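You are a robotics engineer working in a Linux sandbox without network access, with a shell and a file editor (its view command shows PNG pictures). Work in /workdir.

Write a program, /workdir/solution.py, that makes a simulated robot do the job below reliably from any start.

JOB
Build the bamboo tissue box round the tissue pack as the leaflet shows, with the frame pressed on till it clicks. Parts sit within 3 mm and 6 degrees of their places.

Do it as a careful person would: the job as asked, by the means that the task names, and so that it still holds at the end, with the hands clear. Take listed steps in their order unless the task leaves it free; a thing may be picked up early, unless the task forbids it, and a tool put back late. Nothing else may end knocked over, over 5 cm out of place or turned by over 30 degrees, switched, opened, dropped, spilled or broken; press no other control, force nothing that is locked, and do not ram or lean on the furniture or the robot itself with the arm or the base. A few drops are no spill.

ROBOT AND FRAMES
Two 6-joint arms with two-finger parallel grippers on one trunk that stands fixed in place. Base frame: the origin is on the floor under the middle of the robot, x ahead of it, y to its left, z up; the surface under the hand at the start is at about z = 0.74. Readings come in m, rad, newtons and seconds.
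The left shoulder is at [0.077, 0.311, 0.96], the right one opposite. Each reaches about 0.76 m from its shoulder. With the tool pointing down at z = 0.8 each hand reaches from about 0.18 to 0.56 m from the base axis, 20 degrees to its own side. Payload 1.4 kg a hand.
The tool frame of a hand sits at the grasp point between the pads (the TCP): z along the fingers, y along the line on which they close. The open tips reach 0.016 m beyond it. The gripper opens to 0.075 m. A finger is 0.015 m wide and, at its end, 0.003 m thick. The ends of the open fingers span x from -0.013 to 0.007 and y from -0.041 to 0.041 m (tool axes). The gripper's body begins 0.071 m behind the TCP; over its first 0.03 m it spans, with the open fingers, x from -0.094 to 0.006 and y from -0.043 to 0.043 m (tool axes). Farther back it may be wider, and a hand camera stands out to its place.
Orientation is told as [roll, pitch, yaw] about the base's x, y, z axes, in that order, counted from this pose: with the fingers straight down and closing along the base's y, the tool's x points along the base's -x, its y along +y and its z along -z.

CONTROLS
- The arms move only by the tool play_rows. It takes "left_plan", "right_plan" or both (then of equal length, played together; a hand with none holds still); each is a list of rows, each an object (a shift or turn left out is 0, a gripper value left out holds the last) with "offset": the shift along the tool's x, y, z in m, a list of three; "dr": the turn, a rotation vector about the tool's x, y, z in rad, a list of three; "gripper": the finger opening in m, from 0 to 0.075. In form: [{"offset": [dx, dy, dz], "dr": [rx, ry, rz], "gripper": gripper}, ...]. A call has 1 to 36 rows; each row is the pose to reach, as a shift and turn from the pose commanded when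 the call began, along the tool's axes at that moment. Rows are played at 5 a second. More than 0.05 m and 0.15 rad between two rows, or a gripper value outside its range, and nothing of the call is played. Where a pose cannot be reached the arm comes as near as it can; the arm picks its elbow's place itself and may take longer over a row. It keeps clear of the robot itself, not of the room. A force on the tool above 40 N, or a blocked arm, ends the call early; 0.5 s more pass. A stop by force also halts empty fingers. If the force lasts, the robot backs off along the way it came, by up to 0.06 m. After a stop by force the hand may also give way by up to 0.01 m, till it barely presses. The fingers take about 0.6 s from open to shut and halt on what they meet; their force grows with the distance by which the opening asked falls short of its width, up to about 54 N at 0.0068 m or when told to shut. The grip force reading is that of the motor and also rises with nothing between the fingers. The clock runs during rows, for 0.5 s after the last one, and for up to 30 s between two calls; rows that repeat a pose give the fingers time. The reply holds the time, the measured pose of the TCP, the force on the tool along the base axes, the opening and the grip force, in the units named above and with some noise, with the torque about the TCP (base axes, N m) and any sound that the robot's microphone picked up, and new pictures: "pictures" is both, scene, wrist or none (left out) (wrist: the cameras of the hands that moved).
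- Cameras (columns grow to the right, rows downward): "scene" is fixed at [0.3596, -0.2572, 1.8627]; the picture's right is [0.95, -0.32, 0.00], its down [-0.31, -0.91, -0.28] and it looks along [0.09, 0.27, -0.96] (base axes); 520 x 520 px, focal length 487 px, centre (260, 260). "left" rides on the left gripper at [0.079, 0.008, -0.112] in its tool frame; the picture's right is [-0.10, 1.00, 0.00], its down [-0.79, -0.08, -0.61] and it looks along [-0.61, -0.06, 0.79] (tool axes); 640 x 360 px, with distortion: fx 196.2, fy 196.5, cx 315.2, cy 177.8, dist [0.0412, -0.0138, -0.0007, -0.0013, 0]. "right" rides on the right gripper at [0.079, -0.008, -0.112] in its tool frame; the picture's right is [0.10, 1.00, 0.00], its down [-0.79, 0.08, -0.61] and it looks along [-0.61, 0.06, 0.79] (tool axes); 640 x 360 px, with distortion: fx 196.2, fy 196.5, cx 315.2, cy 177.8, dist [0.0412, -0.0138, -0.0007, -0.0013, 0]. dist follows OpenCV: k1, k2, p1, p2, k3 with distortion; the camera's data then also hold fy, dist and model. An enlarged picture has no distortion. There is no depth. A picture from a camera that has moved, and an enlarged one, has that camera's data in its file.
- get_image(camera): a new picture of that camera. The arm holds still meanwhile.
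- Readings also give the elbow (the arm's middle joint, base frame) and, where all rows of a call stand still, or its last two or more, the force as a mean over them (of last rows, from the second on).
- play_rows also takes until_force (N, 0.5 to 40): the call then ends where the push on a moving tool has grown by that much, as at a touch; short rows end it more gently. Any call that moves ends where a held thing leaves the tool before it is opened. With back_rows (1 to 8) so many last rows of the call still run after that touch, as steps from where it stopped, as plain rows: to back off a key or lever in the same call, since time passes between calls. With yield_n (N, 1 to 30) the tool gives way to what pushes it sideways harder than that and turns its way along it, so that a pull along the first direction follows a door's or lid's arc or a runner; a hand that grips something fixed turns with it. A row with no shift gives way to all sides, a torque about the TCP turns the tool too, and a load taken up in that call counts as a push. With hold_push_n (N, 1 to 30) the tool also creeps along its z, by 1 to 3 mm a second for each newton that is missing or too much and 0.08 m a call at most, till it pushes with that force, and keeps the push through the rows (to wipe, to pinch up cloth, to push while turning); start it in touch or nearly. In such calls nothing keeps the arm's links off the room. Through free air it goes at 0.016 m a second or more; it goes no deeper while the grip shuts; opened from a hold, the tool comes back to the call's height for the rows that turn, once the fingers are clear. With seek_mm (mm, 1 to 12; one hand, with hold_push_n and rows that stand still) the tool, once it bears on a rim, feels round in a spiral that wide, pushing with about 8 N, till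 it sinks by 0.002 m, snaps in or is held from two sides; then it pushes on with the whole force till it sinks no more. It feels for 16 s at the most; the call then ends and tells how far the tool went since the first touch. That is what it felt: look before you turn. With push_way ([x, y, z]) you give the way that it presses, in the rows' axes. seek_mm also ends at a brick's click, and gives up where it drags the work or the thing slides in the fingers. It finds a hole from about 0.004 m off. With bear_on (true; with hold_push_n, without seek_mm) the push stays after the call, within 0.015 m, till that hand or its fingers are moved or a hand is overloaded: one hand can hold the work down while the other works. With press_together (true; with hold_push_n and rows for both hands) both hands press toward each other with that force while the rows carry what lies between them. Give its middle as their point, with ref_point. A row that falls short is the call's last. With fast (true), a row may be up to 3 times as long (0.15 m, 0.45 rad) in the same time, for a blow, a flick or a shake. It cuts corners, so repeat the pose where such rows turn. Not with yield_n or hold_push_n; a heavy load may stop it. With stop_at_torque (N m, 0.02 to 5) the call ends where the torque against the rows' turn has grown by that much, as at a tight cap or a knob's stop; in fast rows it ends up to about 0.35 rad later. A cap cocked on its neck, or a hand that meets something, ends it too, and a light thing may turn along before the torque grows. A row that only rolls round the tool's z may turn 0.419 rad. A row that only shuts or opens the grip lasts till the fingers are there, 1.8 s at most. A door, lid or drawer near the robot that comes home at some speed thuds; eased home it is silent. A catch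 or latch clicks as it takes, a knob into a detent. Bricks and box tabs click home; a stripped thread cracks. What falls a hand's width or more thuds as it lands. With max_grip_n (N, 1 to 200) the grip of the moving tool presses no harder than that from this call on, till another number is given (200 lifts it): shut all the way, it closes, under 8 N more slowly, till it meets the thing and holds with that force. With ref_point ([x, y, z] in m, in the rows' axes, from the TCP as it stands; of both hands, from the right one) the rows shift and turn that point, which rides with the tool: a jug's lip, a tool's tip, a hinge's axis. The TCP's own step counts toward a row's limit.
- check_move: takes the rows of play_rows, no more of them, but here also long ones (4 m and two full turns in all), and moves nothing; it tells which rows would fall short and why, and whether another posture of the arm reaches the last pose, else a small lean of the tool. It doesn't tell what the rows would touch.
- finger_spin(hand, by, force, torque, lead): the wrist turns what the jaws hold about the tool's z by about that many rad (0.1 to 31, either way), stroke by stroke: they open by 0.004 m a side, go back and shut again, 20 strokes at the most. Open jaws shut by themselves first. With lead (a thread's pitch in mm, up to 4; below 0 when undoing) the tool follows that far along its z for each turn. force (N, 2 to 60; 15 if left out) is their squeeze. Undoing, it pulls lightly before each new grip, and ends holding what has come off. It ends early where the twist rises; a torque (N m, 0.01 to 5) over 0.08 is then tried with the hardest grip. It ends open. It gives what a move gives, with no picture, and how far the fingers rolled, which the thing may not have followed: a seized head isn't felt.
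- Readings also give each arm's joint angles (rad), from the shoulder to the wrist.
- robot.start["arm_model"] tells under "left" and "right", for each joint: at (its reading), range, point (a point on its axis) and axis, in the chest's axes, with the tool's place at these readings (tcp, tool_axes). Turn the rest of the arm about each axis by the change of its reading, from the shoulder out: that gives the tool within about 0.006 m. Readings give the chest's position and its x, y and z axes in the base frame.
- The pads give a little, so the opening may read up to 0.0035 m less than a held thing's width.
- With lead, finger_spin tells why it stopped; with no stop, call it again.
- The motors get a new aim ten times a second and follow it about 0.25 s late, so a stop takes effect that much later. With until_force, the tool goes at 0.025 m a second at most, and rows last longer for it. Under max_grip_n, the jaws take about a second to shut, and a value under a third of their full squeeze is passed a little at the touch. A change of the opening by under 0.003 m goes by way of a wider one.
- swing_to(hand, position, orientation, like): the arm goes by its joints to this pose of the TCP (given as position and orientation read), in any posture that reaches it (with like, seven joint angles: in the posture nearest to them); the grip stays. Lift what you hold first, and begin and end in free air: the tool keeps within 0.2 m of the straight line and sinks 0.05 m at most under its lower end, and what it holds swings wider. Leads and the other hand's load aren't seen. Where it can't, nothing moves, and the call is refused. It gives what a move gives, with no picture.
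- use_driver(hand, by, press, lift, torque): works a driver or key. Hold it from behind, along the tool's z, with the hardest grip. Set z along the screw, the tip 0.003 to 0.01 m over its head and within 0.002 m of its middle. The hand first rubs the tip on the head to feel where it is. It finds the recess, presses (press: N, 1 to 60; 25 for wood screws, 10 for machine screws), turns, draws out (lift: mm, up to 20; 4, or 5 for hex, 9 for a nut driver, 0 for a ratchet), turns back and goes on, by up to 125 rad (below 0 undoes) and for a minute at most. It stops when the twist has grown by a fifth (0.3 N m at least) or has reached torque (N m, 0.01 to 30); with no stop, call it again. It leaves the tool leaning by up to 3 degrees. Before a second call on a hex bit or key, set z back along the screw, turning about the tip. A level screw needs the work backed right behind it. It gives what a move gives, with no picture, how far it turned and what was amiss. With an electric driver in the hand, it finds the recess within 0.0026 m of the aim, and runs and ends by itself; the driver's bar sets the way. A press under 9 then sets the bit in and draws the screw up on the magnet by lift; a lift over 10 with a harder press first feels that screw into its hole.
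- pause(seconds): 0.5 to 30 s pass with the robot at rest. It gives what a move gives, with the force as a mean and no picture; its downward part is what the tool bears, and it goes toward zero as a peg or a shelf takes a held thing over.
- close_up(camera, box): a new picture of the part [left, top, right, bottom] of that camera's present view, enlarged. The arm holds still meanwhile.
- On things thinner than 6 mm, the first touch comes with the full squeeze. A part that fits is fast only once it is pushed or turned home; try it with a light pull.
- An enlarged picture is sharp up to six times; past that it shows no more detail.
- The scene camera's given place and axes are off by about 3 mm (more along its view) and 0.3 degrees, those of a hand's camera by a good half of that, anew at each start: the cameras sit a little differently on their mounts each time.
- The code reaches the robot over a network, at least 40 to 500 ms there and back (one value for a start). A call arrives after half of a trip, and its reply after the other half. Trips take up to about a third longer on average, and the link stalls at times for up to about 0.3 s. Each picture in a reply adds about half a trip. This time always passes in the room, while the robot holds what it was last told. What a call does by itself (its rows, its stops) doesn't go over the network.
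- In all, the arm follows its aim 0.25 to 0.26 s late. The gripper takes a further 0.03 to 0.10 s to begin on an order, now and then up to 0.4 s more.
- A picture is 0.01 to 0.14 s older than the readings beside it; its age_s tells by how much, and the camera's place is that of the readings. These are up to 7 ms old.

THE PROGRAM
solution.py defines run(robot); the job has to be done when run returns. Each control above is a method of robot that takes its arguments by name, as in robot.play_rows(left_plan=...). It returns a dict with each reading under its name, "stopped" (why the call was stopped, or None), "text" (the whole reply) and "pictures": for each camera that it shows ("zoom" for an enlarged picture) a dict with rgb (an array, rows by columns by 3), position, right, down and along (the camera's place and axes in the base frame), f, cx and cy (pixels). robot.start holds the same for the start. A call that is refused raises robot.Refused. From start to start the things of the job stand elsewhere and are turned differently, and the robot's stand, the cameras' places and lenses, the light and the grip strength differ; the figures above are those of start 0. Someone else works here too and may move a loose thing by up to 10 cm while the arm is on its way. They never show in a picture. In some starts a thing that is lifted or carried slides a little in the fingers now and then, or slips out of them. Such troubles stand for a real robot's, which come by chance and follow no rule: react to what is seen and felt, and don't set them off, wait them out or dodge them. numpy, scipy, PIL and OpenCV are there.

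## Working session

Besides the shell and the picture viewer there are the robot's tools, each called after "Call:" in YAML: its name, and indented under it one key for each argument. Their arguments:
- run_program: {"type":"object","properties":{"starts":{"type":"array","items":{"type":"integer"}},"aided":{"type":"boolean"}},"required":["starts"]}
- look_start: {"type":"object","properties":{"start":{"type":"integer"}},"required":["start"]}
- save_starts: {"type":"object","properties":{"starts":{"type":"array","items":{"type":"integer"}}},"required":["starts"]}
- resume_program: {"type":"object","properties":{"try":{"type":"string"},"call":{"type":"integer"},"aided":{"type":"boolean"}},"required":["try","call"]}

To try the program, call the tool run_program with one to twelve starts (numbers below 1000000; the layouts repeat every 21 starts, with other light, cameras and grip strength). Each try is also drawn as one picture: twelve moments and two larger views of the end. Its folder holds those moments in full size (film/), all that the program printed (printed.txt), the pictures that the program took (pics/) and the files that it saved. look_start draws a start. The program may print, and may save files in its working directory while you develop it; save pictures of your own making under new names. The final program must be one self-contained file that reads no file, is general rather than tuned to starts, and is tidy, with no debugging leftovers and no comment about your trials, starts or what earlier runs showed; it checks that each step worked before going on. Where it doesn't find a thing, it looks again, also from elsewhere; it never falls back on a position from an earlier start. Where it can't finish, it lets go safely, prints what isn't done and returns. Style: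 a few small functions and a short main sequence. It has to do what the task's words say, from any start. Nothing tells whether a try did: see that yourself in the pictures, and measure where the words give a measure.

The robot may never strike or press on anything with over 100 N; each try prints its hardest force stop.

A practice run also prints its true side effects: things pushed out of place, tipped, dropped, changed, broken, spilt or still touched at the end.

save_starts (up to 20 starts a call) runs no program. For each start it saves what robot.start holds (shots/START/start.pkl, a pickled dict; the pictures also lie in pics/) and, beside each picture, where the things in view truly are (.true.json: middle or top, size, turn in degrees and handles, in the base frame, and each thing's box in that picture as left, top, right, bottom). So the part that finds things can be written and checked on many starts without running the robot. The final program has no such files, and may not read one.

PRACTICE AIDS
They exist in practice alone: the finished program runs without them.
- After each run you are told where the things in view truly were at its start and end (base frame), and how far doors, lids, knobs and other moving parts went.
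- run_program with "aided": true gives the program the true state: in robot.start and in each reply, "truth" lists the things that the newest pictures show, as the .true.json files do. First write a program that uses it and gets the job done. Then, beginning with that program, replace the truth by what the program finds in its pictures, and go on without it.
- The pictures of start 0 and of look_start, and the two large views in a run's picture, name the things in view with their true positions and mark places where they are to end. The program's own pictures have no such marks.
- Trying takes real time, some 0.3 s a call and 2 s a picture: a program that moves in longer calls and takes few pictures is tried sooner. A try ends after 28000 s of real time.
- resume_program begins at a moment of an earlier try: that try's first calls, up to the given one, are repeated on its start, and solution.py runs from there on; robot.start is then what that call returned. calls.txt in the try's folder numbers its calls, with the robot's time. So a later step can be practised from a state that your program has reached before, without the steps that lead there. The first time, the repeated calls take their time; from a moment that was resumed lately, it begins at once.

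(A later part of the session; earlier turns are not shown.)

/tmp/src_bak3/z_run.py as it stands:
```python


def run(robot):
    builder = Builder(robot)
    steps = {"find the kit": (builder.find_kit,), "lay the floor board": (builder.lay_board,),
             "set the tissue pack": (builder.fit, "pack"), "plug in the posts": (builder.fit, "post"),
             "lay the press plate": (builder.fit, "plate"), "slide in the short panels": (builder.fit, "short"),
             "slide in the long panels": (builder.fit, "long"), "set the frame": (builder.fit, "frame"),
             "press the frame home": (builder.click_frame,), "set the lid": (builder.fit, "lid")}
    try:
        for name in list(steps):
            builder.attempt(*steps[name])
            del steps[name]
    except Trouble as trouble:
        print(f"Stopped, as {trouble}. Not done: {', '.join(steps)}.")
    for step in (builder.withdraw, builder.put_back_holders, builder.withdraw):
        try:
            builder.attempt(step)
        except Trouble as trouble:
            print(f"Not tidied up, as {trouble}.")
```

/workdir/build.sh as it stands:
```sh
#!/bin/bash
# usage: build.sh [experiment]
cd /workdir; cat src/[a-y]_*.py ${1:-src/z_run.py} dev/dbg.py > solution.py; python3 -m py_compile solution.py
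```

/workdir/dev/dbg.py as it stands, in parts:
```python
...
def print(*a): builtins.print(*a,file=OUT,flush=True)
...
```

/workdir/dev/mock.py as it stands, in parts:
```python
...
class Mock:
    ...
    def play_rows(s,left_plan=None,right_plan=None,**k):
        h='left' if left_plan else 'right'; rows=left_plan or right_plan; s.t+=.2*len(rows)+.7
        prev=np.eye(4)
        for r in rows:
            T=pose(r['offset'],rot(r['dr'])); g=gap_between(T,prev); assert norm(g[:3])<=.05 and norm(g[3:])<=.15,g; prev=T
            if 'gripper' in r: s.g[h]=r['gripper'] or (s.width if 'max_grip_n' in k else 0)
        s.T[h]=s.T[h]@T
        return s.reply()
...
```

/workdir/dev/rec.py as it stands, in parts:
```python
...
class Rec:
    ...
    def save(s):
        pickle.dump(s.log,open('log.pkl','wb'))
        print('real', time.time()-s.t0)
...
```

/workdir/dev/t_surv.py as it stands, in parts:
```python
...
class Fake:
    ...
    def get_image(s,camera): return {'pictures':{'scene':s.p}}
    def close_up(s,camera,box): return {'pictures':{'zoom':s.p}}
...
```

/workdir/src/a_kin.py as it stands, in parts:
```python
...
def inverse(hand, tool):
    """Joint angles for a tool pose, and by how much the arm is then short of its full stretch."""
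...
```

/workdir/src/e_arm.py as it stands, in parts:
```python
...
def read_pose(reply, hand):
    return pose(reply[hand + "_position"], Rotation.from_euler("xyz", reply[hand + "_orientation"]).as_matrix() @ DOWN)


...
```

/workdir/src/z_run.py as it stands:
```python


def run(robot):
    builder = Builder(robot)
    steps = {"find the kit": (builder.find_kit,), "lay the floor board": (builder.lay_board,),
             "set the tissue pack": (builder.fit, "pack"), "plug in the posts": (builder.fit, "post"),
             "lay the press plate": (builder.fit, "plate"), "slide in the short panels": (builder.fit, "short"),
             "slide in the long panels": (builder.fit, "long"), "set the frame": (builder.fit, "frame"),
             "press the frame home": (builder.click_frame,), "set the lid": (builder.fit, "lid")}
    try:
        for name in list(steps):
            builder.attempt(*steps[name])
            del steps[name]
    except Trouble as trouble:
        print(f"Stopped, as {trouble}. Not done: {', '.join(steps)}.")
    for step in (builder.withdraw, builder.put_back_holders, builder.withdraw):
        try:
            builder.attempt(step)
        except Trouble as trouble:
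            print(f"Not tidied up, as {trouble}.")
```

```bash
cd /workdir && cat src/c_vision.py src/d_bench.py
```

```text
# ---------------------------------------------------------------- pictures


def ramp(value, low, high):
    return np.clip((value - low) / (high - low), 0, 1)


def sample(image, pixels):
    grid = np.ascontiguousarray(pixels.reshape(-1, pixels.shape[-2], 2), np.float32)
    out = cv2.remap(image, grid, None, cv2.INTER_LINEAR, borderMode=cv2.BORDER_REPLICATE)
    return out.reshape(pixels.shape[:-1] + image.shape[2:])


def shades(colours, pixels):
    """Samples of a picture's colours; what lies beyond the bare table may have any of them."""
    out = sample(colours, pixels)
    return np.concatenate([out, np.maximum(out[..., GREEN, None], 0.6)], axis=-1)


def table_colour(rgb):
    pixels = rgb[::4, ::4].reshape(-1, 3).astype(float)
    green = (pixels[:, 1] > 1.1 * pixels[:, 0]) & (pixels[:, 1] > 1.07 * pixels[:, 2]) & (pixels[:, 1] > 30)
    return np.median(pixels[green], axis=0) if green.mean() > 0.03 else np.array([95.0, 116.0, 96.0])


class View:
    """A picture with its camera, and how much each pixel looks like table, wood, white or gripper."""

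    def __init__(self, picture, camera=None):
        self.rgb, self.f, self.centre = picture["rgb"], picture["f"], np.array([picture["cx"], picture["cy"]]) - 0.5
        self.camera = camera_pose(picture) if camera is None else camera
        self.size = np.array(self.rgb.shape[1::-1])
        self.smooth = cv2.GaussianBlur(self.rgb.astype(np.float32), (0, 0), 0.7)
        self.tint = np.log((self.smooth + 3) / (table_colour(self.rgb) + 3)).astype(np.float32)
        red, green, blue = self.tint.transpose(2, 0, 1)
        wood = ramp(red - blue, 0.14, 0.3)
        table = ramp(green - (red + blue) / 2, -0.13, -0.07) * (1 - wood)
        white = (1 - wood) * ramp(blue, 0.1, 0.35) * (1 - table * ramp(blue, 0.6, 0.4))
        self.colours = np.dstack([table * (1 - white), wood, white, (1 - wood) * (1 - table) * (1 - white)]).astype(np.float32)

    def project(self, points):
        local = (points - self.camera[:3, 3]) @ self.camera[:3, :3]
        return self.centre + self.f * local[..., :2] / np.maximum(local[..., 2:], 1e-3)

    def rays(self, pixels):
        return np.c_[(pixels - self.centre) / self.f, np.ones(len(pixels))] @ self.camera[:3, :3].T

    def slopes(self, points):
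        """Pixels moved per metre moved, for each point."""
        local = (points - self.camera[:3, 3]) @ self.camera[:3, :3]
        axes = self.camera[:3, :3].T
        return self.f * (axes[:2] - local[:, :2, None] / local[:, 2:, None] * axes[2]) / local[:, 2:, None]

    def inside(self, pixels, border=3):
        return ((pixels > border) & (pixels < self.size - 1 - border)).all(axis=-1)


def camera_pose(picture):
    axes = np.c_[picture["right"], picture["down"], picture["along"]]
    return pose(picture["position"], Rotation.from_matrix(axes).as_matrix())


def cast(origin, rays, bodies):
    """How far along each ray the first body lies, and that body's colour."""
    ground = origin + rays * (TABLE - origin[2]) / np.minimum(rays[:, 2:], -1e-6)
    nearest, colour = np.full(len(rays), np.inf), np.where((np.abs(ground[:, :2] - (0.47, 0)) < (0.28, 0.55)).all(axis=1), GREEN, BEYOND)
    for body in bodies:
        start, ways = apply(inv(body.pose), origin), rays @ body.pose[:3, :3]
        for planes in body.shape.solids:
            speed = ways @ planes[:, :3].T + 1e-12
            reach = -(planes[:, :3] @ start + planes[:, 3] + 0.0001) / speed
            enter = np.where(speed < 0, reach, -np.inf).max(axis=1)
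            hit = (enter < np.where(speed > 0, reach, np.inf).min(axis=1)) & (enter > 0) & (enter < nearest)
            nearest[hit], colour[hit] = enter[hit], body.shape.colour
    return nearest, colour


class Outline:
    """The points on the bodies' edges that a camera should see, with the colour due on either side."""

    def __init__(self, view, bodies):
        eye = view.camera[:3, 3]
        rows = []
        for index, body in enumerate(bodies):
            edges = body.shape.edges
            towards = apply(inv(body.pose), eye) - edges[:, :3]
            towards /= norm(towards, axis=1)[:, None]
            one, other = (towards * edges[:, 6:9]).sum(axis=1), (towards * edges[:, 9:12]).sum(axis=1)
            edges = edges[np.where(edges[:, 13] > 0, one * other < 0, np.maximum(one, other) > 0.02)]
            rows.append(np.c_[apply(body.pose, edges[:, :3]), edges[:, 3:6] @ body.pose[:3, :3].T, edges[:, 12],
                              np.full(len(edges), index)])
        rows = np.vstack(rows)
        rows = rows[((rows[:, :3] - eye) @ view.camera[:3, 2] > 0.03) & view.inside(view.project(rows[:, :3]))]
        sight = rows[:, :3] - eye
        rows = rows[cast(eye, sight, bodies)[0] > 1 - 0.002 / norm(sight, axis=1)]
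        pixels = view.project(rows[:, :3])
        along = np.einsum("nij,nj->ni", view.slopes(rows[:, :3]), rows[:, 3:6]) * rows[:, 6:7]
        spacing = norm(along, axis=1) + 1e-9
        along /= spacing[:, None]
        normals = along[:, ::-1] * (-1, 1)
        sides = np.stack([cast(eye, view.rays(pixels + s * normals), bodies)[1] for s in (-2.5, 2.5)], axis=1)
        own = np.array([body.shape.colour for body in bodies])[rows[:, 7].astype(int)]
        bare = np.isin(sides, (GREEN, BEYOND)).sum(axis=1)
        keep = np.where(own == GREY, bare == 1, (sides != GREY).all(axis=1) & (bare < 2))
        self.points, self.owner, self.sides = rows[keep, :3], rows[keep, 7].astype(int), sides[keep]
        self.along, self.normals = along[keep], normals[keep]
        faint = (self.sides[:, 0] == self.sides[:, 1]) | (self.sides == BEYOND).any(axis=1)
        self.weights = np.minimum(spacing[keep] / 6, 1) * np.where(faint, 0.6, 1)


def edge_candidates(view, outline, pixels, reach):
    """Offsets of the picture's edges across each outline point, and how well each of them fits it."""
    steps = np.arange(-reach - 3, reach + 4)
    lines = pixels[:, None] + steps[:, None] * outline.normals[:, None]
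    profile = sum(sample(view.smooth, lines + shift * outline.along[:, None]) for shift in (-1.5, 0, 1.5)) / 3
    change = norm(profile[:, 2:] - profile[:, :-2], axis=2)
    before, peak, after = change[:, 1:-3], change[:, 2:-2], change[:, 3:-1]
    offsets = steps[3:-3] + np.clip((after - before) / (2 * (2 * peak - before - after) + 1e-6), -0.5, 0.5)
    strength = ramp(peak / (profile[:, 3:-3].sum(axis=2) / 3 + 20), 0.035, 0.14) * (peak >= before) * (peak > after)
    colours, rows = shades(view.colours, lines), np.arange(len(pixels))
    low, high = colours[rows, :, outline.sides[:, 0]], colours[rows, :, outline.sides[:, 1]]
    match = np.maximum(low[:, :-6], low[:, 1:-5]) * np.maximum(high[:, 6:], high[:, 5:-1])
    return offsets, strength * (0.08 + 0.92 * match) * view.inside(pixels)[:, None]


class Freedom:
    """A way in which some bodies may lie off their assumed place: a spread of shifts and turns about a frame."""

    def __init__(self, bodies, frame, spread):
        spread = np.asarray(spread, float)
        self.bodies, self.frame = bodies, frame
        self.spread = spread if spread.ndim == 2 else np.diag(spread)[:, spread > 0]

    def motion(self, amount):
        twist = self.spread @ amount
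        return self.frame @ pose(twist[:3], rot(twist[3:])) @ inv(self.frame)

    def rates(self, points):
        axes = self.frame[:3, :3]
        turns = np.cross((axes @ self.spread[3:]).T, (points - self.frame[:3, 3])[:, None])
        return axes @ self.spread[:3] + turns.transpose(0, 2, 1)


class Fit:
    """Moves bodies within their freedoms till their edges lie on those of the picture."""

    def __init__(self, view, bodies, freedoms):
        self.view, self.bodies, self.freedoms = view, bodies, freedoms
        self.cuts = np.cumsum([0] + [f.spread.shape[1] for f in freedoms])
        self.amount, self.score = np.zeros(self.cuts[-1]), 0.0
        self.information = np.eye(len(self.amount))
        self.look_from(self.amount)
        if len(self.outline.points) > 8:
            trials = [self.refine(start, scales) for start, scales in self.starts()]
            best = max(trials, key=lambda trial: trial[1])[0]
            self.look_from(best)
            if len(self.outline.points) > 8:
                self.amount, self.score = self.refine(best, (1.5, 1, 0.8, 0.7, 0.7))

    def motions(self, amount=None):
        amount = self.amount if amount is None else amount
        return [f.motion(amount[a:b]) for f, a, b in zip(self.freedoms, self.cuts, self.cuts[1:])]

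    def moved(self, amount):
        """The whole motion of each body; freedoms that are listed later act first."""
        out = [np.eye(4) for _ in self.bodies]
        for freedom, motion in zip(self.freedoms, self.motions(amount)):
            out = [t @ motion if body in freedom.bodies else t for t, body in zip(out, self.bodies)]
        return np.array(out)

    def pose_of(self, body):
        return self.moved(self.amount)[self.bodies.index(body)] @ body.pose

    def look_from(self, amount):
        moved = self.moved(amount)
        line = self.outline = Outline(self.view, [Body(b.kind, t @ b.pose, shape=b.shape) for t, b in zip(moved, self.bodies)])
        back = inv(moved)[line.owner]
        self.rest = np.einsum("nij,nj->ni", back[:, :3, :3], line.points) + back[:, :3, 3]
        rates = [f.rates(self.rest) * np.array([b in f.bodies for b in self.bodies])[line.owner, None, None]
                 for f in self.freedoms]
        self.rates = self.view.slopes(line.points) @ np.concatenate(rates, axis=2)
        self.found = np.zeros(len(line.points))

    def pixels(self, amount):
        moved = self.moved(amount)[self.outline.owner]
        return self.view.project(np.einsum("nij,nj->ni", moved[:, :3, :3], self.rest) + moved[:, :3, 3])

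    def starts(self):
        """Guesses to refine: the assumed place and, if that is vague, the places where the colours agree best."""
        line = self.outline
        vague = np.percentile(norm(np.einsum("ni,nik->nk", line.normals, self.rates), axis=1), 75)
        out = [(self.amount, (3, 2, 1.5, 1))]
        border = np.flatnonzero(line.sides[:, 0] != line.sides[:, 1])
        if vague < 2 or len(border) < 10:
            return out
        border = border[::max(1, len(border) // 200)]
        random, pixels = np.random.default_rng(0), self.pixels(self.amount)[border]
        guesses, step = np.zeros((1, len(self.amount))), 1.3 * (np.abs(self.rates[border]).max(axis=(0, 1)) > vague / 4)
        for blur in (vague / 3, vague / 6, vague / 12):
            colours = cv2.GaussianBlur(self.view.colours, (0, 0), max(1.0, blur))
            guesses = guesses[random.integers(len(guesses), size=1500)] + step * random.normal(size=(1500, len(self.amount)))
            moved = pixels + np.einsum("nik,gk->gni", self.rates[border], guesses)
            apart = max(2.0, blur) * line.normals[border]
            change = shades(colours, moved + apart) - shades(colours, moved - apart)
            rows = np.arange(len(border))
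            agree = (change[:, rows, line.sides[border, 1]] - change[:, rows, line.sides[border, 0]]) @ line.weights[border]
            order = np.argsort(0.3 * (guesses ** 2).sum(axis=1) - agree)
            guesses, step = guesses[order[:25]], step / 3.5
        return out + [(guess, (4, 3, 2, 1.5, 1)) for guess in guesses[[0, 4, 12]]]

    def refine(self, amount, scales):
        line = self.outline
        rates = np.einsum("ni,nik->nk", line.normals, self.rates)
        for scale in scales:
            offsets, fits = edge_candidates(self.view, line, self.pixels(amount), int(2.5 * scale) + 1)
            start = amount
            for _ in range(4):
                near = fits * np.exp(-0.5 * ((offsets - (rates @ (amount - start))[:, None]) / scale) ** 2)
                total = near.sum(axis=1)
                weights = line.weights * total / (total + 0.15) / max(scale, 1) ** 2
                wanted = (near * offsets).sum(axis=1) / (total + 1e-9)
                self.information = (rates.T * weights) @ rates + np.eye(len(amount))
                amount = start + np.linalg.solve(self.information, rates.T @ (weights * wanted) - start)
        self.found = np.minimum(2 * (fits * np.exp(-0.5 * ((offsets - (rates @ (amount - start))[:, None]) / 1.2) ** 2)).max(axis=1), 1)
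        return amount, line.weights @ self.found - 0.5 * amount @ amount

    def seen(self, *bodies):
        """How much of these bodies' edges is in view."""
        return self.outline.weights[np.isin(self.outline.owner, [self.bodies.index(b) for b in bodies])].sum()

    def support(self, *bodies):
        """The share of these bodies' edges in view that was found."""
        mine = np.isin(self.outline.owner, [self.bodies.index(b) for b in bodies])
        return self.outline.weights[mine] @ self.found[mine] / (self.seen(*bodies) + 2)


# ---------------------------------------------------------------- what lies where on the table

NEAR_CORNER, FAR_CORNER = np.array([0.1, -0.76]), np.array([0.96, 0.76])
CELL = 0.002
GRID = tuple(((FAR_CORNER - NEAR_CORNER) / CELL).round().astype(int))
SLACK = {"post": (0.3, 0.3, 0, 5, 5, 25), "short": (1.5, 0.5, 0, 20, 0, 5), "long": (1, 0.5, 0, 20, 0, 5)}
FALLEN = (5, 5, 5, 60, 60, 80)
LOOSE = ("frame", "lid", "stand", "rack", "board", "plate", "pack")


class Trouble(Exception):
    """A step did not go as planned."""


def cells(points):
    return np.clip(((points[..., :2] - NEAR_CORNER) / CELL).round().astype(int), 0, np.array(GRID) - 1)


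def paint(image, indices, value):
    cv2.fillConvexPoly(image, cv2.convexHull(indices[:, ::-1].astype(np.int32)), value)


def grown(image, width):
    size = 2 * round(width / CELL) + 1
    return cv2.dilate(image, cv2.getStructuringElement(cv2.MORPH_ELLIPSE, (size, size)))


def slack(body):
    """How far a body may lie from where it was last seen: shifts and turns along its own axes."""
    return np.array(FALLEN if body.fallen else SLACK.get(body.kind, (1.2, 1.2, 0, 0, 0, 12))) / 1000


def levelled(at, height=TABLE):
    return flat(*at[:2, 3], height, yaw_of(at))


def as_packed(kind, at):
    """A thing as it comes with the kit, with the parts that stand in it."""
    body = Body(kind, at)
    if kind == "stand":
        return [body] + [Body("post", at @ flat(x / 1000, 0, 0.018), body) for x in STAND_PLACES]
    if kind == "rack":
        kinds = ("short", "short", "long", "long")
        return [body] + [Body(k, at @ flat(0, y / 1000, 0.006), body) for k, y in zip(kinds, RACK_PLACES)]
    return [body]


def moved_to(group, at):
    motion = at @ inv(group[0].pose)
    return [Body(body.kind, motion @ body.pose) for body in group]


def shadow(view, points):
    """Where the camera sees these points against the table."""
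    eye = view.camera[:3, 3]
    return eye + (points - eye) * (TABLE - eye[2]) / (points[:, 2:] - eye[2])


def plan_view(view):
    """The picture's colours, laid out on the table's grid."""
    spots = np.dstack([*(np.indices(GRID) * CELL + NEAR_CORNER[:, None, None]), np.full(GRID, TABLE)])
    pixels = view.project(spots)
    return sample(view.colours, pixels) * view.inside(pixels, 0)[..., None].astype(np.float32)


def likely_poses(view, colours, group, count=3):
    """The poses at which the group's silhouette best matches the plan view."""
    start, half = group[0].pose, 80
    contrast = np.maximum(colours[..., WOOD], colours[..., WHITE] * (len(group) > 1)) - colours[..., GREEN]
    if group[0].shape.colour == WHITE:
        contrast = colours[..., WHITE] - colours[..., GREEN]
    found = []
    for yaw in np.arange(-12, 12) * math.pi / 24:
        at = pose(start[:3, 3], rot(Z * yaw) @ start[:3, :3])
        inner = np.zeros((2 * half + 1,) * 2, np.float32)
        for body in moved_to(group, at):
            for solid in body.solids():
                paint(inner, ((shadow(view, solid) - at[:3, 3])[:, :2] / CELL).round() + half, 1)
        rim = grown(inner, 0.008) - inner
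        score = cv2.filter2D(contrast, -1, inner / inner.sum() - rim / rim.sum(), borderType=cv2.BORDER_CONSTANT)
        for _ in range(count):
            cell = np.array(np.unravel_index(score.argmax(), GRID))
            found.append((score.max(), pose((*(cell * CELL + NEAR_CORNER), at[2, 3]), at[:3, :3])))
            cv2.circle(score, (int(cell[1]), int(cell[0])), 25, -9, -1)
    best = []
    for score, at in sorted(found, key=lambda pair: -pair[0]):
        if score > 0.6 and len(best) < count and all(norm(at[:3, 3] - other[:3, 3]) > 0.04 for other in best):
            best.append(at)
    return best


def box_round(pixels, size, least, aspect=1.0):
    """A part of a picture that holds these pixels, to be enlarged."""
    low, high = np.clip(pixels.min(axis=0), 0, size), np.clip(pixels.max(axis=0), 0, size)
    extent = np.minimum(max(least, *((high - low) * (1, aspect))) / np.array([1, aspect]), size)
    corner = np.clip((low + high - extent) / 2, 0, size - extent)
    return [int(v) for v in (*corner, *(corner + extent))]


def fit_group(view, group, others, shift, turn):
    """Fits a thing and what stands in it to a picture; gives the share of its edges found, and its parts' poses."""
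    whole = Freedom(group, pose(group[0].pose[:3, 3]), (shift, shift, 0, 0, 0, turn))
    fit = Fit(view, group + others, [whole] + [Freedom([body], body.pose, slack(body)) for body in group[1:]])
    return fit.support(*group), [fit.pose_of(body) for body in group]


class Relief:
    """The heights of some bodies over the table's grid, with a narrow and with a wide margin round them."""

    def __init__(self, bodies):
        heights = np.full(GRID, TABLE, np.float32)
        for solid in sorted((solid for body in bodies for solid in body.solids()), key=lambda s: s[:, 2].max()):
            paint(heights, cells(solid), float(solid[:, 2].max()))
        self.narrow, self.wide = grown(heights, 0.002), grown(heights, 0.008) + 0.005

    def clears(self, points, wide=False):
        rows, columns = cells(points).T
        return bool((points[:, 2] > (self.wide if wide else self.narrow)[rows, columns]).all())


class Overhead:
    """The fixed camera."""

    def __init__(self, robot):
        self.robot, self.view = robot, None

    def overview(self):
        self.view = View(self.robot.get_image(camera="scene")["pictures"]["scene"])
        return self.view

    def picture(self, points):
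        pixels = self.view.project(points)
        box = box_round(np.vstack([pixels - 8, pixels + 8]), self.view.size, 88)
        return View(self.robot.close_up(camera="scene", box=box)["pictures"]["zoom"])


class Bench:
    """The things on the table, as last seen."""

    def __init__(self):
        self.bodies = []

    def all(self, *kinds):
        return [body for body in self.bodies if body.kind in kinds]

    def group(self, body):
        return [body] + [other for other in self.bodies if other.base is body]

    def without(self, *bodies):
        return [body for body in self.bodies if body not in bodies]

    def shift(self, body, at):
        motion = at @ inv(body.pose)
        for member in self.group(body):
            member.pose = motion @ member.pose

    def drop(self, body):
        """Takes a part to have fallen straight down on what lies under it."""
        rows, columns = cells(body.points()).T
        below = Relief(self.without(body)).narrow[rows.min():rows.max() + 1, columns.min():columns.max() + 1]
        body.pose, body.base, body.fallen = levelled(body.pose, np.median(below[below < body.pose[2, 3] + 0.002])), None, True

    def search(self, camera, view, colours, group):
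        """Looks for a group all over the table; gives the close-up in which it was found, or None."""
        others, known, kind, trials = self.without(*group), group[0] in self.bodies, group[0].kind, []
        quarters, halves = (0, 1) if kind in ("rack", "board") else (0,), (0, 2) if kind == "rack" and not known else (0,)
        for at in likely_poses(view, colours, moved_to(group, levelled(group[0].pose))):
            trials += [fit_group(view, moved_to(group, turned(at, k)), others, 0.006, 0.08) for k in quarters]
            if max(support for support, _ in trials) > 0.8:
                break
        for _, (at, *_) in sorted(trials, key=lambda trial: -trial[0])[:2]:
            near = camera.picture(np.vstack([body.points() for body in moved_to(group, at)]))
            fits = [fit_group(near, moved_to(group, turned(at, k)), others, 0.003, 0.04) for k in halves]
            support, poses = max(fits, key=lambda trial: trial[0])
            print("search", kind, np.round([t[0] for t in trials], 2), np.round([t[0] for t in fits], 2))  # DEBUG
            if support > 0.68:
                for body, at in zip(group, [guessed.pose for guessed in moved_to(group, poses[0])] if known else poses):
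                    body.pose = at
                return near
        return None

    def survey(self, camera, kinds):
        """Finds those of these things that are not yet known or have been moved; gives the kinds still missing."""
        view = camera.overview()
        colours, sought, missing = plan_view(view), [], []
        blank_out(view, colours, [body for body in self.bodies if (body.base or body).kind not in kinds and body.pose[2, 3] < TABLE + 0.02])
        for kind in kinds:
            known = self.all(kind)
            if not known:
                sought.append(as_packed(kind, flat(0.5, 0, TABLE)))
            else:
                group = self.group(known[0])
                support, poses = fit_group(view, group, self.without(*group), 0.003, 0.03)
                print("still", kind, round(support, 2), mm(gap_between(poses[0], group[0].pose)))  # DEBUG
                if support > 0.75 and norm(gap_between(poses[0], group[0].pose)[:3]) < 0.005:
                    blank_out(view, colours, group)
                else:
                    sought.append(group)
        for group in sought:
            near = self.search(camera, view, colours, group)
            if near is None:
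                missing.append(group[0].kind)
                continue
            blank_out(view, colours, group)
            if group[0] not in self.bodies:
                self.bodies += group
                for post in [body for body in group if body.kind == "post"]:
                    post.pose = find_grooves(near, post, self.without(post))
        return missing


def blank_out(view, colours, bodies):
    for body in bodies:
        for solid in body.solids():
            paint(colours, cells(shadow(view, solid)), (0, 0, 0, 1))


def find_grooves(view, post, others):
    """Of the four ways in which a post can stand, the one that the picture shows."""
    scores = []
    for quarter in range(4):
        guess = Body("post", turned(post.pose, quarter))
        fit = Fit(view, [guess] + others, [Freedom([guess], guess.pose, slack(guess) / 2)])
        scores.append((fit.support(guess), fit.pose_of(guess)))
    print("grooves", np.round([s[0] for s in scores], 2))  # DEBUG
    return max(scores, key=lambda pair: pair[0])[1]
```

```bash
cd /workdir && ls runs | tail -30; grep -n "#27[5-9] \|#28[0-9] \|#29[0-9] " runs/019_start49/out.txt | head -5; awk '/#274 /,0' runs/019_start49/out.txt | cut -c1-330 | head -70
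```

```text
017_start21
017_start23
017_start25
017_start26
017_start28
017_start29
017_start32
017_start33
017_start34
017_start35
017_start36
017_start40
018_start21
018_start23
018_start26
018_start28
018_start33
018_start36
019_start21
019_start43
019_start45
019_start47
019_start48
019_start49
019_start50
019_start51
019_start53
019_start54
019_start55
019_start58
314:    #276 t588.2 play_ l n5  [0.6318, 0.3327, 0.8904] F [0.2, 0.2, -1.6] gap 0.0001 39.1 
315:    #277 t594.1 play_ l n26  [0.6345, 0.3297, 0.885] F [2.7, 0.2, 0.9] gap 0.0001 38.6 
317:    #280 t598.8 play_ l n9  [0.6571, 0.3329, 0.786] F [-2.9, 0.7, -0.6] gap 0.0001 39.2 
319:    #283 t602.0 play_ l n3  [0.6513, 0.3332, 0.7748] F [3.4, -0.2, 0.5] gap 0.0001 38.8 
320:    #284 t604.1 play_ l n7 {'until_force': 12} [0.6545, 0.3325, 0.7483] F [7.6, -0.3, -0.6] gap 0.0001 38.9 
```

```bash
cd /workdir && ls runs/019_start49 | head -20; sed -n 278,292p runs/019_start49/calls.txt | cut -c1-600
```

```text
calls.txt
film
film.png
look001.jpg
look001.pkl
look002.jpg
look002.pkl
look003.jpg
look003.pkl
look004.jpg
look004.pkl
look005.jpg
look005.pkl
look006.jpg
look006.pkl
look007.jpg
look007.pkl
look008.jpg
look008.pkl
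look009.jpg
278 595.3 s pause
279 595.5 s close_up
280 598.8 s play_rows
281 600.0 s pause
282 600.1 s close_up
283 602.0 s play_rows
284 604.1 s play_rows
285 606.7 s play_rows
286 611.8 s play_rows
287 613.9 s play_rows
288 615.1 s pause
289 615.3 s close_up
290 621.7 s play_rows
291 622.8 s swing_to
292 623.0 s get_image
```

```bash
cd /workdir && sed -n 296,350p runs/019_start49/out.txt | cut -c1-360
```

```text
  look056 l tool [ 0.1  0.  -1.2  0.1 -0.1  0. ] | board 0.79/111 [-0.1 -0.   0.  -0.   0.  -0.1] | post 0.91/53 [-0.4 -0.1  0.7  0.2  0.1  0.4]
SEATED post True [-0.3  0.1  0.7  0.2 -0.1  0.5]
===== plate
PLAN plate None None
PULL left [-94.   0.   0.] 0.8
    #263 t546.8 play_ l n2  [0.2367, 0.0097, 0.8972] F [-1.8, 2.0, -1.2] gap 0.0348 0.1 
    #264 t553.7 play_ l n29  [0.7185, 0.3359, 0.902] F [-7.0, 0.1, -0.6] gap 0.0001 38.7 
  look057 l tool [-3.3  0.8 -2.5  0.1  0.6  0. ] | plate 0.98/130 [ 1.2 -0.5  0.  -0.  -0.   0. ]
    #267 t558.5 play_ l n11  [0.7232, 0.3345, 0.7697] F [-2.6, 0.7, 0.3] gap 0.0001 39.1 
  look058 l tool [1.4 0.8 2.2 0.3 0.3 0. ] | plate 0.97/136 [-0.5 -0.5  0.  -0.   0.  -0. ]
    #270 t561.8 play_ l n3  [0.7213, 0.3331, 0.7611] F [6.6, 0.3, -2.3] gap 0.0001 38.7 
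    #271 t563.8 play_ l n7 {'until_force': 12} [0.7215, 0.334, 0.7382] F [-0.4, -0.5, 0.3] gap 0.0001 39.3 
   at [-0.4  0.7  1.5  0.1 -0.3  0. ] plate 0
    #272 t569.3 play_ l n24 {'until_force': 20} [0.6317, 0.3333, 0.7406] F [2.9, 0.2, -1.0] gap 0.0001 38.7 
    #273 t570.8 play_ l n4  [0.6318, 0.3331, 0.7701] F [2.9, 0.1, -2.3] gap 0.0001 38.5 
  look059 l tool [-0.1  0.   1.  -0.1 -0.   0. ] | plate 0.97/113 [ 5.6 -0.8  0.  -0.   0.  -4.8]
PLAN plate None None
PULL left [-88.   0.   0.] 0.55
    #276 t588.2 play_ l n5  [0.6318, 0.3327, 0.8904] F [0.2, 0.2, -1.6] gap 0.0001 39.1 
    #277 t594.1 play_ l n26  [0.6345, 0.3297, 0.885] F [2.7, 0.2, 0.9] gap 0.0001 38.6 
  look060 l tool [-10.7  -1.2  -5.6  -0.6   0.1  -0.5] | plate 0.98/136 [ 5.3  1.4  0.  -0.  -0.  -0.1]
    #280 t598.8 play_ l n9  [0.6571, 0.3329, 0.786] F [-2.9, 0.7, -0.6] gap 0.0001 39.2 
  look061 l tool [-0.7 -0.2  3.1  0.2 -0.7 -0. ] | plate 0.98/167 [ 0.4 -0.2  0.  -0.  -0.  -0.1]
    #283 t602.0 play_ l n3  [0.6513, 0.3332, 0.7748] F [3.4, -0.2, 0.5] gap 0.0001 38.8 
    #284 t604.1 play_ l n7 {'until_force': 12} [0.6545, 0.3325, 0.7483] F [7.6, -0.3, -0.6] gap 0.0001 38.9 
   at [-2.2 -1.3 -3.   0.1  0.7 -0.1] plate 0
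    #285 t606.7 play_ l n22 {'until_force': 20} [0.7001, 0.3364, 0.8056] F [-6.9, -1.0, 1.1] gap 0.0001 38.6 ["stopped in row 9 (left hand): the force on the tool changed by as much as was asked; the commanded pose now lies on the row's line, as far along as the tool got"]
    #286 t611.8 play_ l n22 {'until_force': 20} [0.6072, 0.3368, 0.7728] F [2.3, -0.2, -1.2] gap 0.0001 39.1 
    #287 t613.9 play_ l n7  [0.631, 0.3395, 0.835] F [3.6, -0.8, -1.5] gap 0.0001 38.8 
  look062 l tool [ 5.8  0.7  3.8  0.  -0.   0.9] | plate 0.00/0 [ 0.  0.  0. -0.  0.  0.]
TROUBLE the plate is not where it was
    #290 t621.7 play_ l n27  [0.0519, 0.5579, 0.8411] F [-0.1, 0.0, 0.2] gap 0.0001 38.4 
    #291 t622.8 swing l n0  [0.054, 0.5551, 0.9761] F [0.1, 0.8, -1.0] gap 0.0001 38.7 
TRUTH board[307   1 751]y-1350t0 post[296 -79 792]y-1350t0 post[386  11 792]y-450t0 post[318  81 792]y450t0 post[227 -10 792]y1350t0 short[ 457 -237  783]y-700t0 short[ 496 -222  783]y-700t0 long[ 536 -208  783]y-700t0 long[ 575 -193  783]y-700t0 pack[307   1 781]y450t0 plate[638 332 745]y-850t0 lid[755  88 747]y-570t0 frame[ 753 -174  746]y880t0
still frame 0.93 [-0.5  0.4  0.  -0.  -0.  -0.1]
still lid 0.95 [-2.5  0.4  0.   0.   0.   0.2]
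still stand 0.97 [ 0.2  0.3  0.   0.  -0.  -0.1]
still rack 0.89 [-0.1  0.2  0.  -0.   0.   0.6]
still board 0.85 [ 1.1  0.2  0.  -0.   0.   0.2]
still plate 0.02 [ 2.4  0.2  0.   0.  -0.  -0.1]
search plate [0.95] [0.98]
SURVEY missing []
===== plate
PLAN plate None None
PULL left [-88.   0.   0.] 0.55
    #294 t647.1 play_ l n27  [0.6279, 0.3288, 0.8837] F [6.8, 0.5, 1.0] gap 0.0001 38.6 
  look063 l tool [ 0.3 -0.4 -3.1 -0.1  0.2  0.4] | plate 0.98/137 [ 0.9  1.   0.  -0.   0.   0.1]
    #297 t651.7 play_ l n9  [0.6486, 0.3319, 0.7888] F [-8.0, -0.6, 2.4] gap 0.0001 38.8 
  look064 l tool [ 4.2  0.1  5.2  0.  -0.5  0.2] | plate 0.98/169 [-2.2 -0.1  0.   0.  -0.   0.2]
    #300 t655.1 play_ l n5  [0.6334, 0.3318, 0.7696] F [7.1, 1.2, -1.5] gap 0.0001 38.7 
    #301 t657.0 play_ l n6 {'until_force': 12} [0.6338, 0.332, 0.7473] F [-2.3, -0.5, 1.5] gap 0.0001 38.7 
   at [-2.9 -0.6 -2.2  0.2  1.  -0. ] plate 0
    #302 t662.1 play_ l n22 {'until_force': 20} [0.5493, 0.3326, 0.7475] F [2.9, -0.1, 0.4] gap 0.0001 39.0 
    #303 t663.6 play_ l n4  [0.5494, 0.332, 0.7762] F [1.5, -0.2, -0.9] gap 0.0001 38.3 
  look065 l tool [ 2.9  0.5 -0.3  0.1  0.1 -0. ] | plate 0.99/133 [-5.6  0.3  0.  -0.   0.   3.5]
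```

```bash
cd /workdir && ls runs/019_start49 | grep -v "^look\|^scene"; ls runs/019_start49/pics | head -5; cat runs/019_start49/printed.txt | tail -5; ls dev; python3 - <<'E'
import pickle,numpy as np
np.set_printoptions(precision=3,suppress=True)
exec(open('src/a_kin.py').read())
for n in (57,58,59,60,61,62,63,64,65):
    d=pickle.load(open(f'runs/019_start49/look{n:03d}.pkl','rb'))
    print(n,d['tool'][:3,3],np.arccos(-d['tool'][2,2]).round(2),inverse('left',d['tool']))
E
```

```text
calls.txt
film
film.png
out.txt
pics
printed.txt
solution.py
000_left.json
000_left.png
000_right.json
000_right.png
000_scene.json
b1.py
b2.py
b3.py
cal1.pkl
cal1.py
cal2.py
cal3.py
cal4.py
cal5.py
cal6.py
col.py
dbg.py
dims.py
e1.py
e10.py
e11.py
e2.py
e3.py
e4.py
e5.py
e6.py
e7.py
e8.py
e9.py
fing.py
fing2.py
fing3.py
fing4.py
gripgeo.py
inhand.py
lib.py
mock.py
reach.py
rec.py
rec2.py
replay.py
show.sh
sub.py
sum.sh
t_arm.py
t_far.py
t_fit.py
t_kin.py
t_lean.py
t_lid.py
t_plan.py
t_site.py
t_surv.py
t_tow.py
tab.py
57 [0.707 0.337 0.923] 0.8 (array([ 0.026,  0.904,  1.039,  0.4  ,  1.628, -1.511]), 0.04060012359259696)
58 [0.709 0.336 0.788] 0.79 (array([ 0.028,  1.12 ,  1.181,  0.048,  1.628, -1.511]), 0.05609084233045675)
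59 [0.618 0.335 0.79 ] 0.83 (array([ 0.034,  0.825,  1.816, -0.326,  1.632, -1.515]), 0.15211794643129156)
60 [0.626 0.335 0.896] 0.54 (array([-0.062,  0.912,  0.889,  0.798,  1.566, -0.01 ]), 0.02688707074946539)
61 [0.64  0.336 0.793] 0.56 (array([-0.063,  1.046,  1.055,  0.48 ,  1.564, -0.01 ]), 0.0421892341030457)
62 [0.605 0.343 0.853] 1.14 (array([-0.088,  0.615,  2.004, -0.619,  1.538, -0.007]), 0.18802105934303637)
63 [0.609 0.332 0.892] 0.54 (array([-0.061,  0.822,  1.064,  0.721,  1.563, -0.004]), 0.04312406889070197)
64 [0.628 0.334 0.792] 0.56 (array([-0.062,  0.995,  1.157,  0.433,  1.564,  0.   ]), 0.05332018871866229)
65 [0.539 0.335 0.787] 0.55 (array([-0.071,  0.69 ,  1.749,  0.154,  1.573, -0.007]), 0.13995642790182455)
```

```bash
cd /workdir && cat > dev/e12.py <<'E'

def run(robot):
    print(robot.start["text"])
    r=robot.get_image(camera="scene")
    z=robot.close_up(camera="scene",box=[250,0,400,150])["pictures"]["zoom"]; Image.fromarray(z["rgb"]).save("z0.png")
    z=robot.get_image(camera="left")["pictures"]["left"]; Image.fromarray(z["rgb"]).save("z1.png")
    r=robot.play_rows(left_plan=[{}]*3); print(r["text"])
E
./build.sh dev/e12.py
```

```text
(no output)
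```

Call:
resume_program:
  try: "019_start49"
  call: 285
  aided: true

```text
start 49: the program ran to its end; ended at 604 s after 4 calls; force stops 0; side effects: none; picture: runs/020_start49/film.png
truly, at the start (base frame, m): floor board middle [0.396, 0.004, 0.751], turned -155.0 degrees; grooved post middle [0.444, 0.332, 0.794], turned -75.0 degrees; grooved post middle [0.458, 0.279, 0.794], turned 15.0 degrees; grooved post middle [0.473, 0.226, 0.794], turned 15.0 degrees; grooved post middle [0.487, 0.173, 0.794], turned 105.0 degrees; short panel middle [0.457, -0.237, 0.783], turned -70.0 degrees; short panel middle [0.496, -0.222, 0.783], turned -70.0 degrees; long panel middle [0.536, -0.208, 0.783], turned -70.0 degrees; long panel middle [0.575, -0.193, 0.783], turned -70.0 degrees; tissue pack middle [0.604, -0.031, 0.765], turned 96.0 degrees; press plate middle [0.72, 0.333, 0.745], turned -80.0 degrees; slotted lid middle [0.755, 0.088, 0.747], turned -57.0 degrees; box frame middle [0.753, -0.174, 0.746], turned 88.0 degrees; post stand middle [0.466, 0.252, 0.749], turned -75.0 degrees
truly, at the end (base frame, m): floor board middle [0.306, 0.001, 0.751], turned -135.0 degrees; grooved post middle [0.296, -0.079, 0.792], turned -135.0 degrees; grooved post middle [0.386, 0.012, 0.792], turned -45.0 degrees; grooved post middle [0.317, 0.081, 0.792], turned 45.0 degrees; grooved post middle [0.227, -0.01, 0.792], turned 135.0 degrees; short panel middle [0.457, -0.237, 0.783], turned -70.0 degrees; short panel middle [0.496, -0.222, 0.783], turned -70.0 degrees; long panel middle [0.536, -0.208, 0.783], turned -70.0 degrees; long panel middle [0.575, -0.193, 0.783], turned -70.0 degrees; tissue pack middle [0.307, 0.001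, 0.781], turned 46.0 degrees; press plate middle [0.635, 0.33, 0.745], turned -86.0 degrees; slotted lid middle [0.755, 0.088, 0.747], turned -57.0 degrees; box frame middle [0.753, -0.174, 0.746], turned 88.0 degrees; post stand middle [0.466, 0.252, 0.749], turned -75.0 degrees; leaflet middle [0.953, 0.005, 0.873], turned -88.0 degrees
```

```bash
cd /workdir && cat runs/020_start49/out.txt; ls runs/020_start49
```

```text
time: 601.7
left_position: [0.7038, 0.3369, 0.8112]
left_orientation: [-0.037, -0.798, 0.091]
left_force: [-6.6, -0.5, 4.3]
left_wrist_torque: [-0.01, -0.03, 0.02]
left_finger_gap: 0.0002
left_gripper_force: 38.0
left_joint angles: [-0.063, 1.133, 0.0, 0.923, 0.288, 1.553, 0.019]
left_elbow: [0.3213, 0.3156, 1.0703]
right_position: [0.022, -0.5801, 0.9754]
right_orientation: [0.019, -0.003, -1.796]
right_force: [1.1, 2.9, -1.1]
right_wrist_torque: [-0.04, -0.01, 0.02]
right_finger_gap: 0.0708
right_gripper_force: 0.1
right_joint angles: [-1.728, 0.202, 0.0, 1.62, 1.314, 1.552, 0.07]
right_elbow: [0.0475, -0.3713, 1.2203]
left joints allow a turn about the tool's z of: [2.094, -2.094]
chest position: [-0.0001, 0.0003, 0.9599]
chest axes: [[1.0, 0.0, 0.0001], [0.0, 1.0, 0.0001], [-0.0001, -0.0001, 1.0]]
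stopped in row 9 (left hand): the force on the tool changed by as much as was asked; the commanded pose now lies on the row's line, as far along as the tool got
    #4 t604.2 play_ l n3  [0.6937, 0.336, 0.8014] F [-6.9, -0.8, 1.1] gap 0.0002 38.7 
time: 604.2
left_position: [0.6937, 0.336, 0.8014]
left_orientation: [-0.035, -0.745, 0.089]
left_force: [-6.9, -0.8, 1.1]
left_mean force: [-6.97, -0.76, 0.79]
left_wrist_torque: [0.01, -0.04, -0.01]
left_finger_gap: 0.0002
left_gripper_force: 38.7
left_joint angles: [-0.063, 1.138, 0.0, 0.925, 0.333, 1.555, 0.019]
left_elbow: [0.3197, 0.3173, 1.0709]
right_position: [0.022, -0.5801, 0.9755]
right_orientation: [0.019, -0.003, -1.796]
right_force: [-0.1, 0.8, -0.9]
right_mean force: [0.28, 0.71, -0.38]
right_wrist_torque: [0.01, 0.04, -0.03]
right_finger_gap: 0.0708
right_gripper_force: 0.1
right_joint angles: [-1.728, 0.202, 0.0, 1.62, 1.314, 1.552, 0.068]
right_elbow: [0.0475, -0.3713, 1.2203]
left joints allow a turn about the tool's z of: [2.094, -2.094]
chest position: [-0.0, 0.0004, 0.9599]
chest axes: [[1.0, 0.0, 0.0], [0.0, 1.0, 0.0], [0.0, 0.0, 1.0]]
real 678 cpu 1
calls.txt
film
film.png
out.txt
pics
printed.txt
scene1.pkl
scene1.png
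scene3.pkl
solution.py
z0.png
z1.png
```

```bash
cd /workdir && python3 - <<'E'
from PIL import Image
a=Image.open('runs/020_start49/z0.png');b=Image.open('runs/020_start49/z1.png');c=Image.open('runs/020_start49/scene1.png')
W=Image.new('RGB',(520+640+520,520));W.paste(c,(0,0));W.paste(a.resize((520,520)),(520,0));W.paste(b,(1040,0));W.save('/tmp/v.png')
E
```

```text
(no output)
```

View /tmp/v.png

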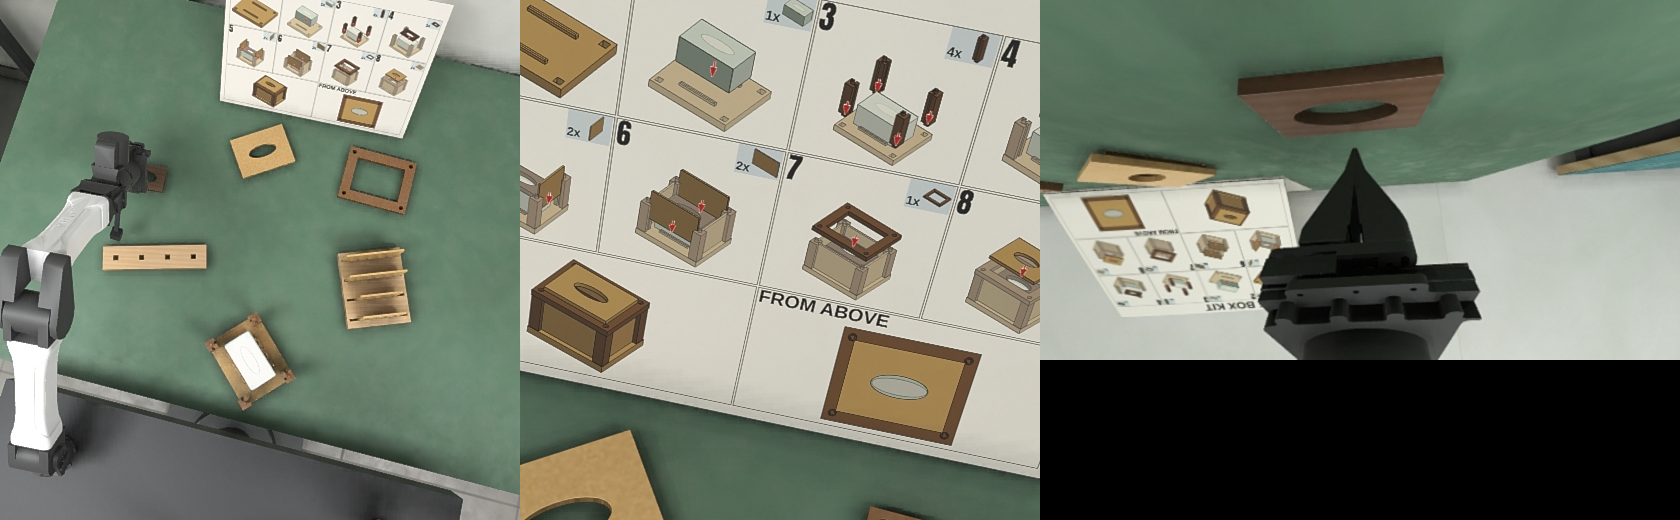

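```bash
cd /workdir && cat > dev/e12.py <<'E'

def run(robot):
    print(robot.start["text"])
    T=read_pose(robot.start,"left")
    z=robot.close_up(camera="left",box=[200,40,440,175])["pictures"]["zoom"]; Image.fromarray(z["rgb"]).save("z1.png")
    rows=[{"offset":(T[:3,:3].T@np.array([-0.004*(k+1),0,0])).tolist()} for k in range(22)]
    r=robot.play_rows(left_plan=rows,until_force=20); print(r["text"])
    r=robot.play_rows(left_plan=[{}]*3); print(r["text"])
E
./build.sh dev/e12.py
```

```text
(no output)
```

Call:
resume_program:
  try: "019_start49"
  call: 284

```text
start 49: the program ran to its end; ended at 604 s after 3 calls; force stops 0; side effects: none; picture: runs/021_start49/film.png
truly, at the start (base frame, m): floor board middle [0.396, 0.004, 0.751], turned -155.0 degrees; grooved post middle [0.444, 0.332, 0.794], turned -75.0 degrees; grooved post middle [0.458, 0.279, 0.794], turned 15.0 degrees; grooved post middle [0.473, 0.226, 0.794], turned 15.0 degrees; grooved post middle [0.487, 0.173, 0.794], turned 105.0 degrees; short panel middle [0.457, -0.237, 0.783], turned -70.0 degrees; short panel middle [0.496, -0.222, 0.783], turned -70.0 degrees; long panel middle [0.536, -0.208, 0.783], turned -70.0 degrees; long panel middle [0.575, -0.193, 0.783], turned -70.0 degrees; tissue pack middle [0.604, -0.031, 0.765], turned 96.0 degrees; press plate middle [0.72, 0.333, 0.745], turned -80.0 degrees; slotted lid middle [0.755, 0.088, 0.747], turned -57.0 degrees; box frame middle [0.753, -0.174, 0.746], turned 88.0 degrees; post stand middle [0.466, 0.252, 0.749], turned -75.0 degrees
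truly, at the end (base frame, m): floor board middle [0.306, 0.001, 0.751], turned -135.0 degrees; grooved post middle [0.296, -0.079, 0.792], turned -135.0 degrees; grooved post middle [0.386, 0.012, 0.792], turned -45.0 degrees; grooved post middle [0.317, 0.081, 0.792], turned 45.0 degrees; grooved post middle [0.227, -0.01, 0.792], turned 135.0 degrees; short panel middle [0.457, -0.237, 0.783], turned -70.0 degrees; short panel middle [0.496, -0.222, 0.783], turned -70.0 degrees; long panel middle [0.536, -0.208, 0.783], turned -70.0 degrees; long panel middle [0.575, -0.193, 0.783], turned -70.0 degrees; tissue pack middle [0.307, 0.001, 0.781], turned 46.0 degrees; press plate middle [0.636, 0.331, 0.745], turned -83.0 degrees; slotted lid middle [0.755, 0.088, 0.747], turned -57.0 degrees; box frame middle [0.753, -0.174, 0.746], turned 88.0 degrees; post stand middle [0.466, 0.252, 0.749], turned -75.0 degrees; leaflet middle [0.953, 0.005, 0.873], turned -88.0 degrees
```

```bash
cd /workdir && grep -v "^right\|^chest" runs/021_start49/out.txt
```

```text
time: 599.2
left_position: [0.6549, 0.333, 0.7489]
left_orientation: [-0.016, -0.443, 0.08]
left_force: [4.0, 0.6, -1.9]
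left_wrist_torque: [-0.04, 0.03, 0.02]
left_finger_gap: 0.0002
left_gripper_force: 38.0
left_joint angles: [-0.059, 1.414, 0.0, 0.463, 0.822, 1.564, 0.019]
left_elbow: [0.3423, 0.3166, 0.9993]
left joints allow a turn about the tool's z of: [2.094, -2.094]
    #2 t602.3 play_ l n22 {'until_force': 20} [0.7042, 0.3363, 0.8106] F [-5.1, -0.6, 1.5] gap 0.0002 38.6 ["stopped in row 10 (left hand): the force on the tool changed by as much as was asked; the commanded pose now lies on the row's line, as far along as the tool got"]
time: 602.3
left_position: [0.7042, 0.3363, 0.8106]
left_orientation: [-0.035, -0.813, 0.091]
left_force: [-5.1, -0.6, 1.5]
left_wrist_torque: [0.02, -0.01, -0.02]
left_finger_gap: 0.0002
left_gripper_force: 38.6
left_joint angles: [-0.061, 1.121, 0.0, 0.962, 0.248, 1.557, 0.019]
left_elbow: [0.3177, 0.3156, 1.0758]
left joints allow a turn about the tool's z of: [2.094, -2.094]
stopped in row 10 (left hand): the force on the tool changed by as much as was asked; the commanded pose now lies on the row's line, as far along as the tool got
    #3 t603.6 play_ l n3  [0.6952, 0.336, 0.8031] F [-6.3, -1.1, 0.3] gap 0.0002 38.6 
time: 603.6
left_position: [0.6952, 0.336, 0.8031]
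left_orientation: [-0.033, -0.77, 0.089]
left_force: [-6.3, -1.1, 0.3]
left_mean force: [-6.8, -0.53, 1.1]
left_wrist_torque: [-0.03, -0.01, -0.02]
left_finger_gap: 0.0002
left_gripper_force: 38.6
left_joint angles: [-0.061, 1.122, 0.0, 0.965, 0.286, 1.557, 0.019]
left_elbow: [0.3177, 0.3156, 1.0758]
left joints allow a turn about the tool's z of: [2.094, -2.094]
real 592 cpu 2
```

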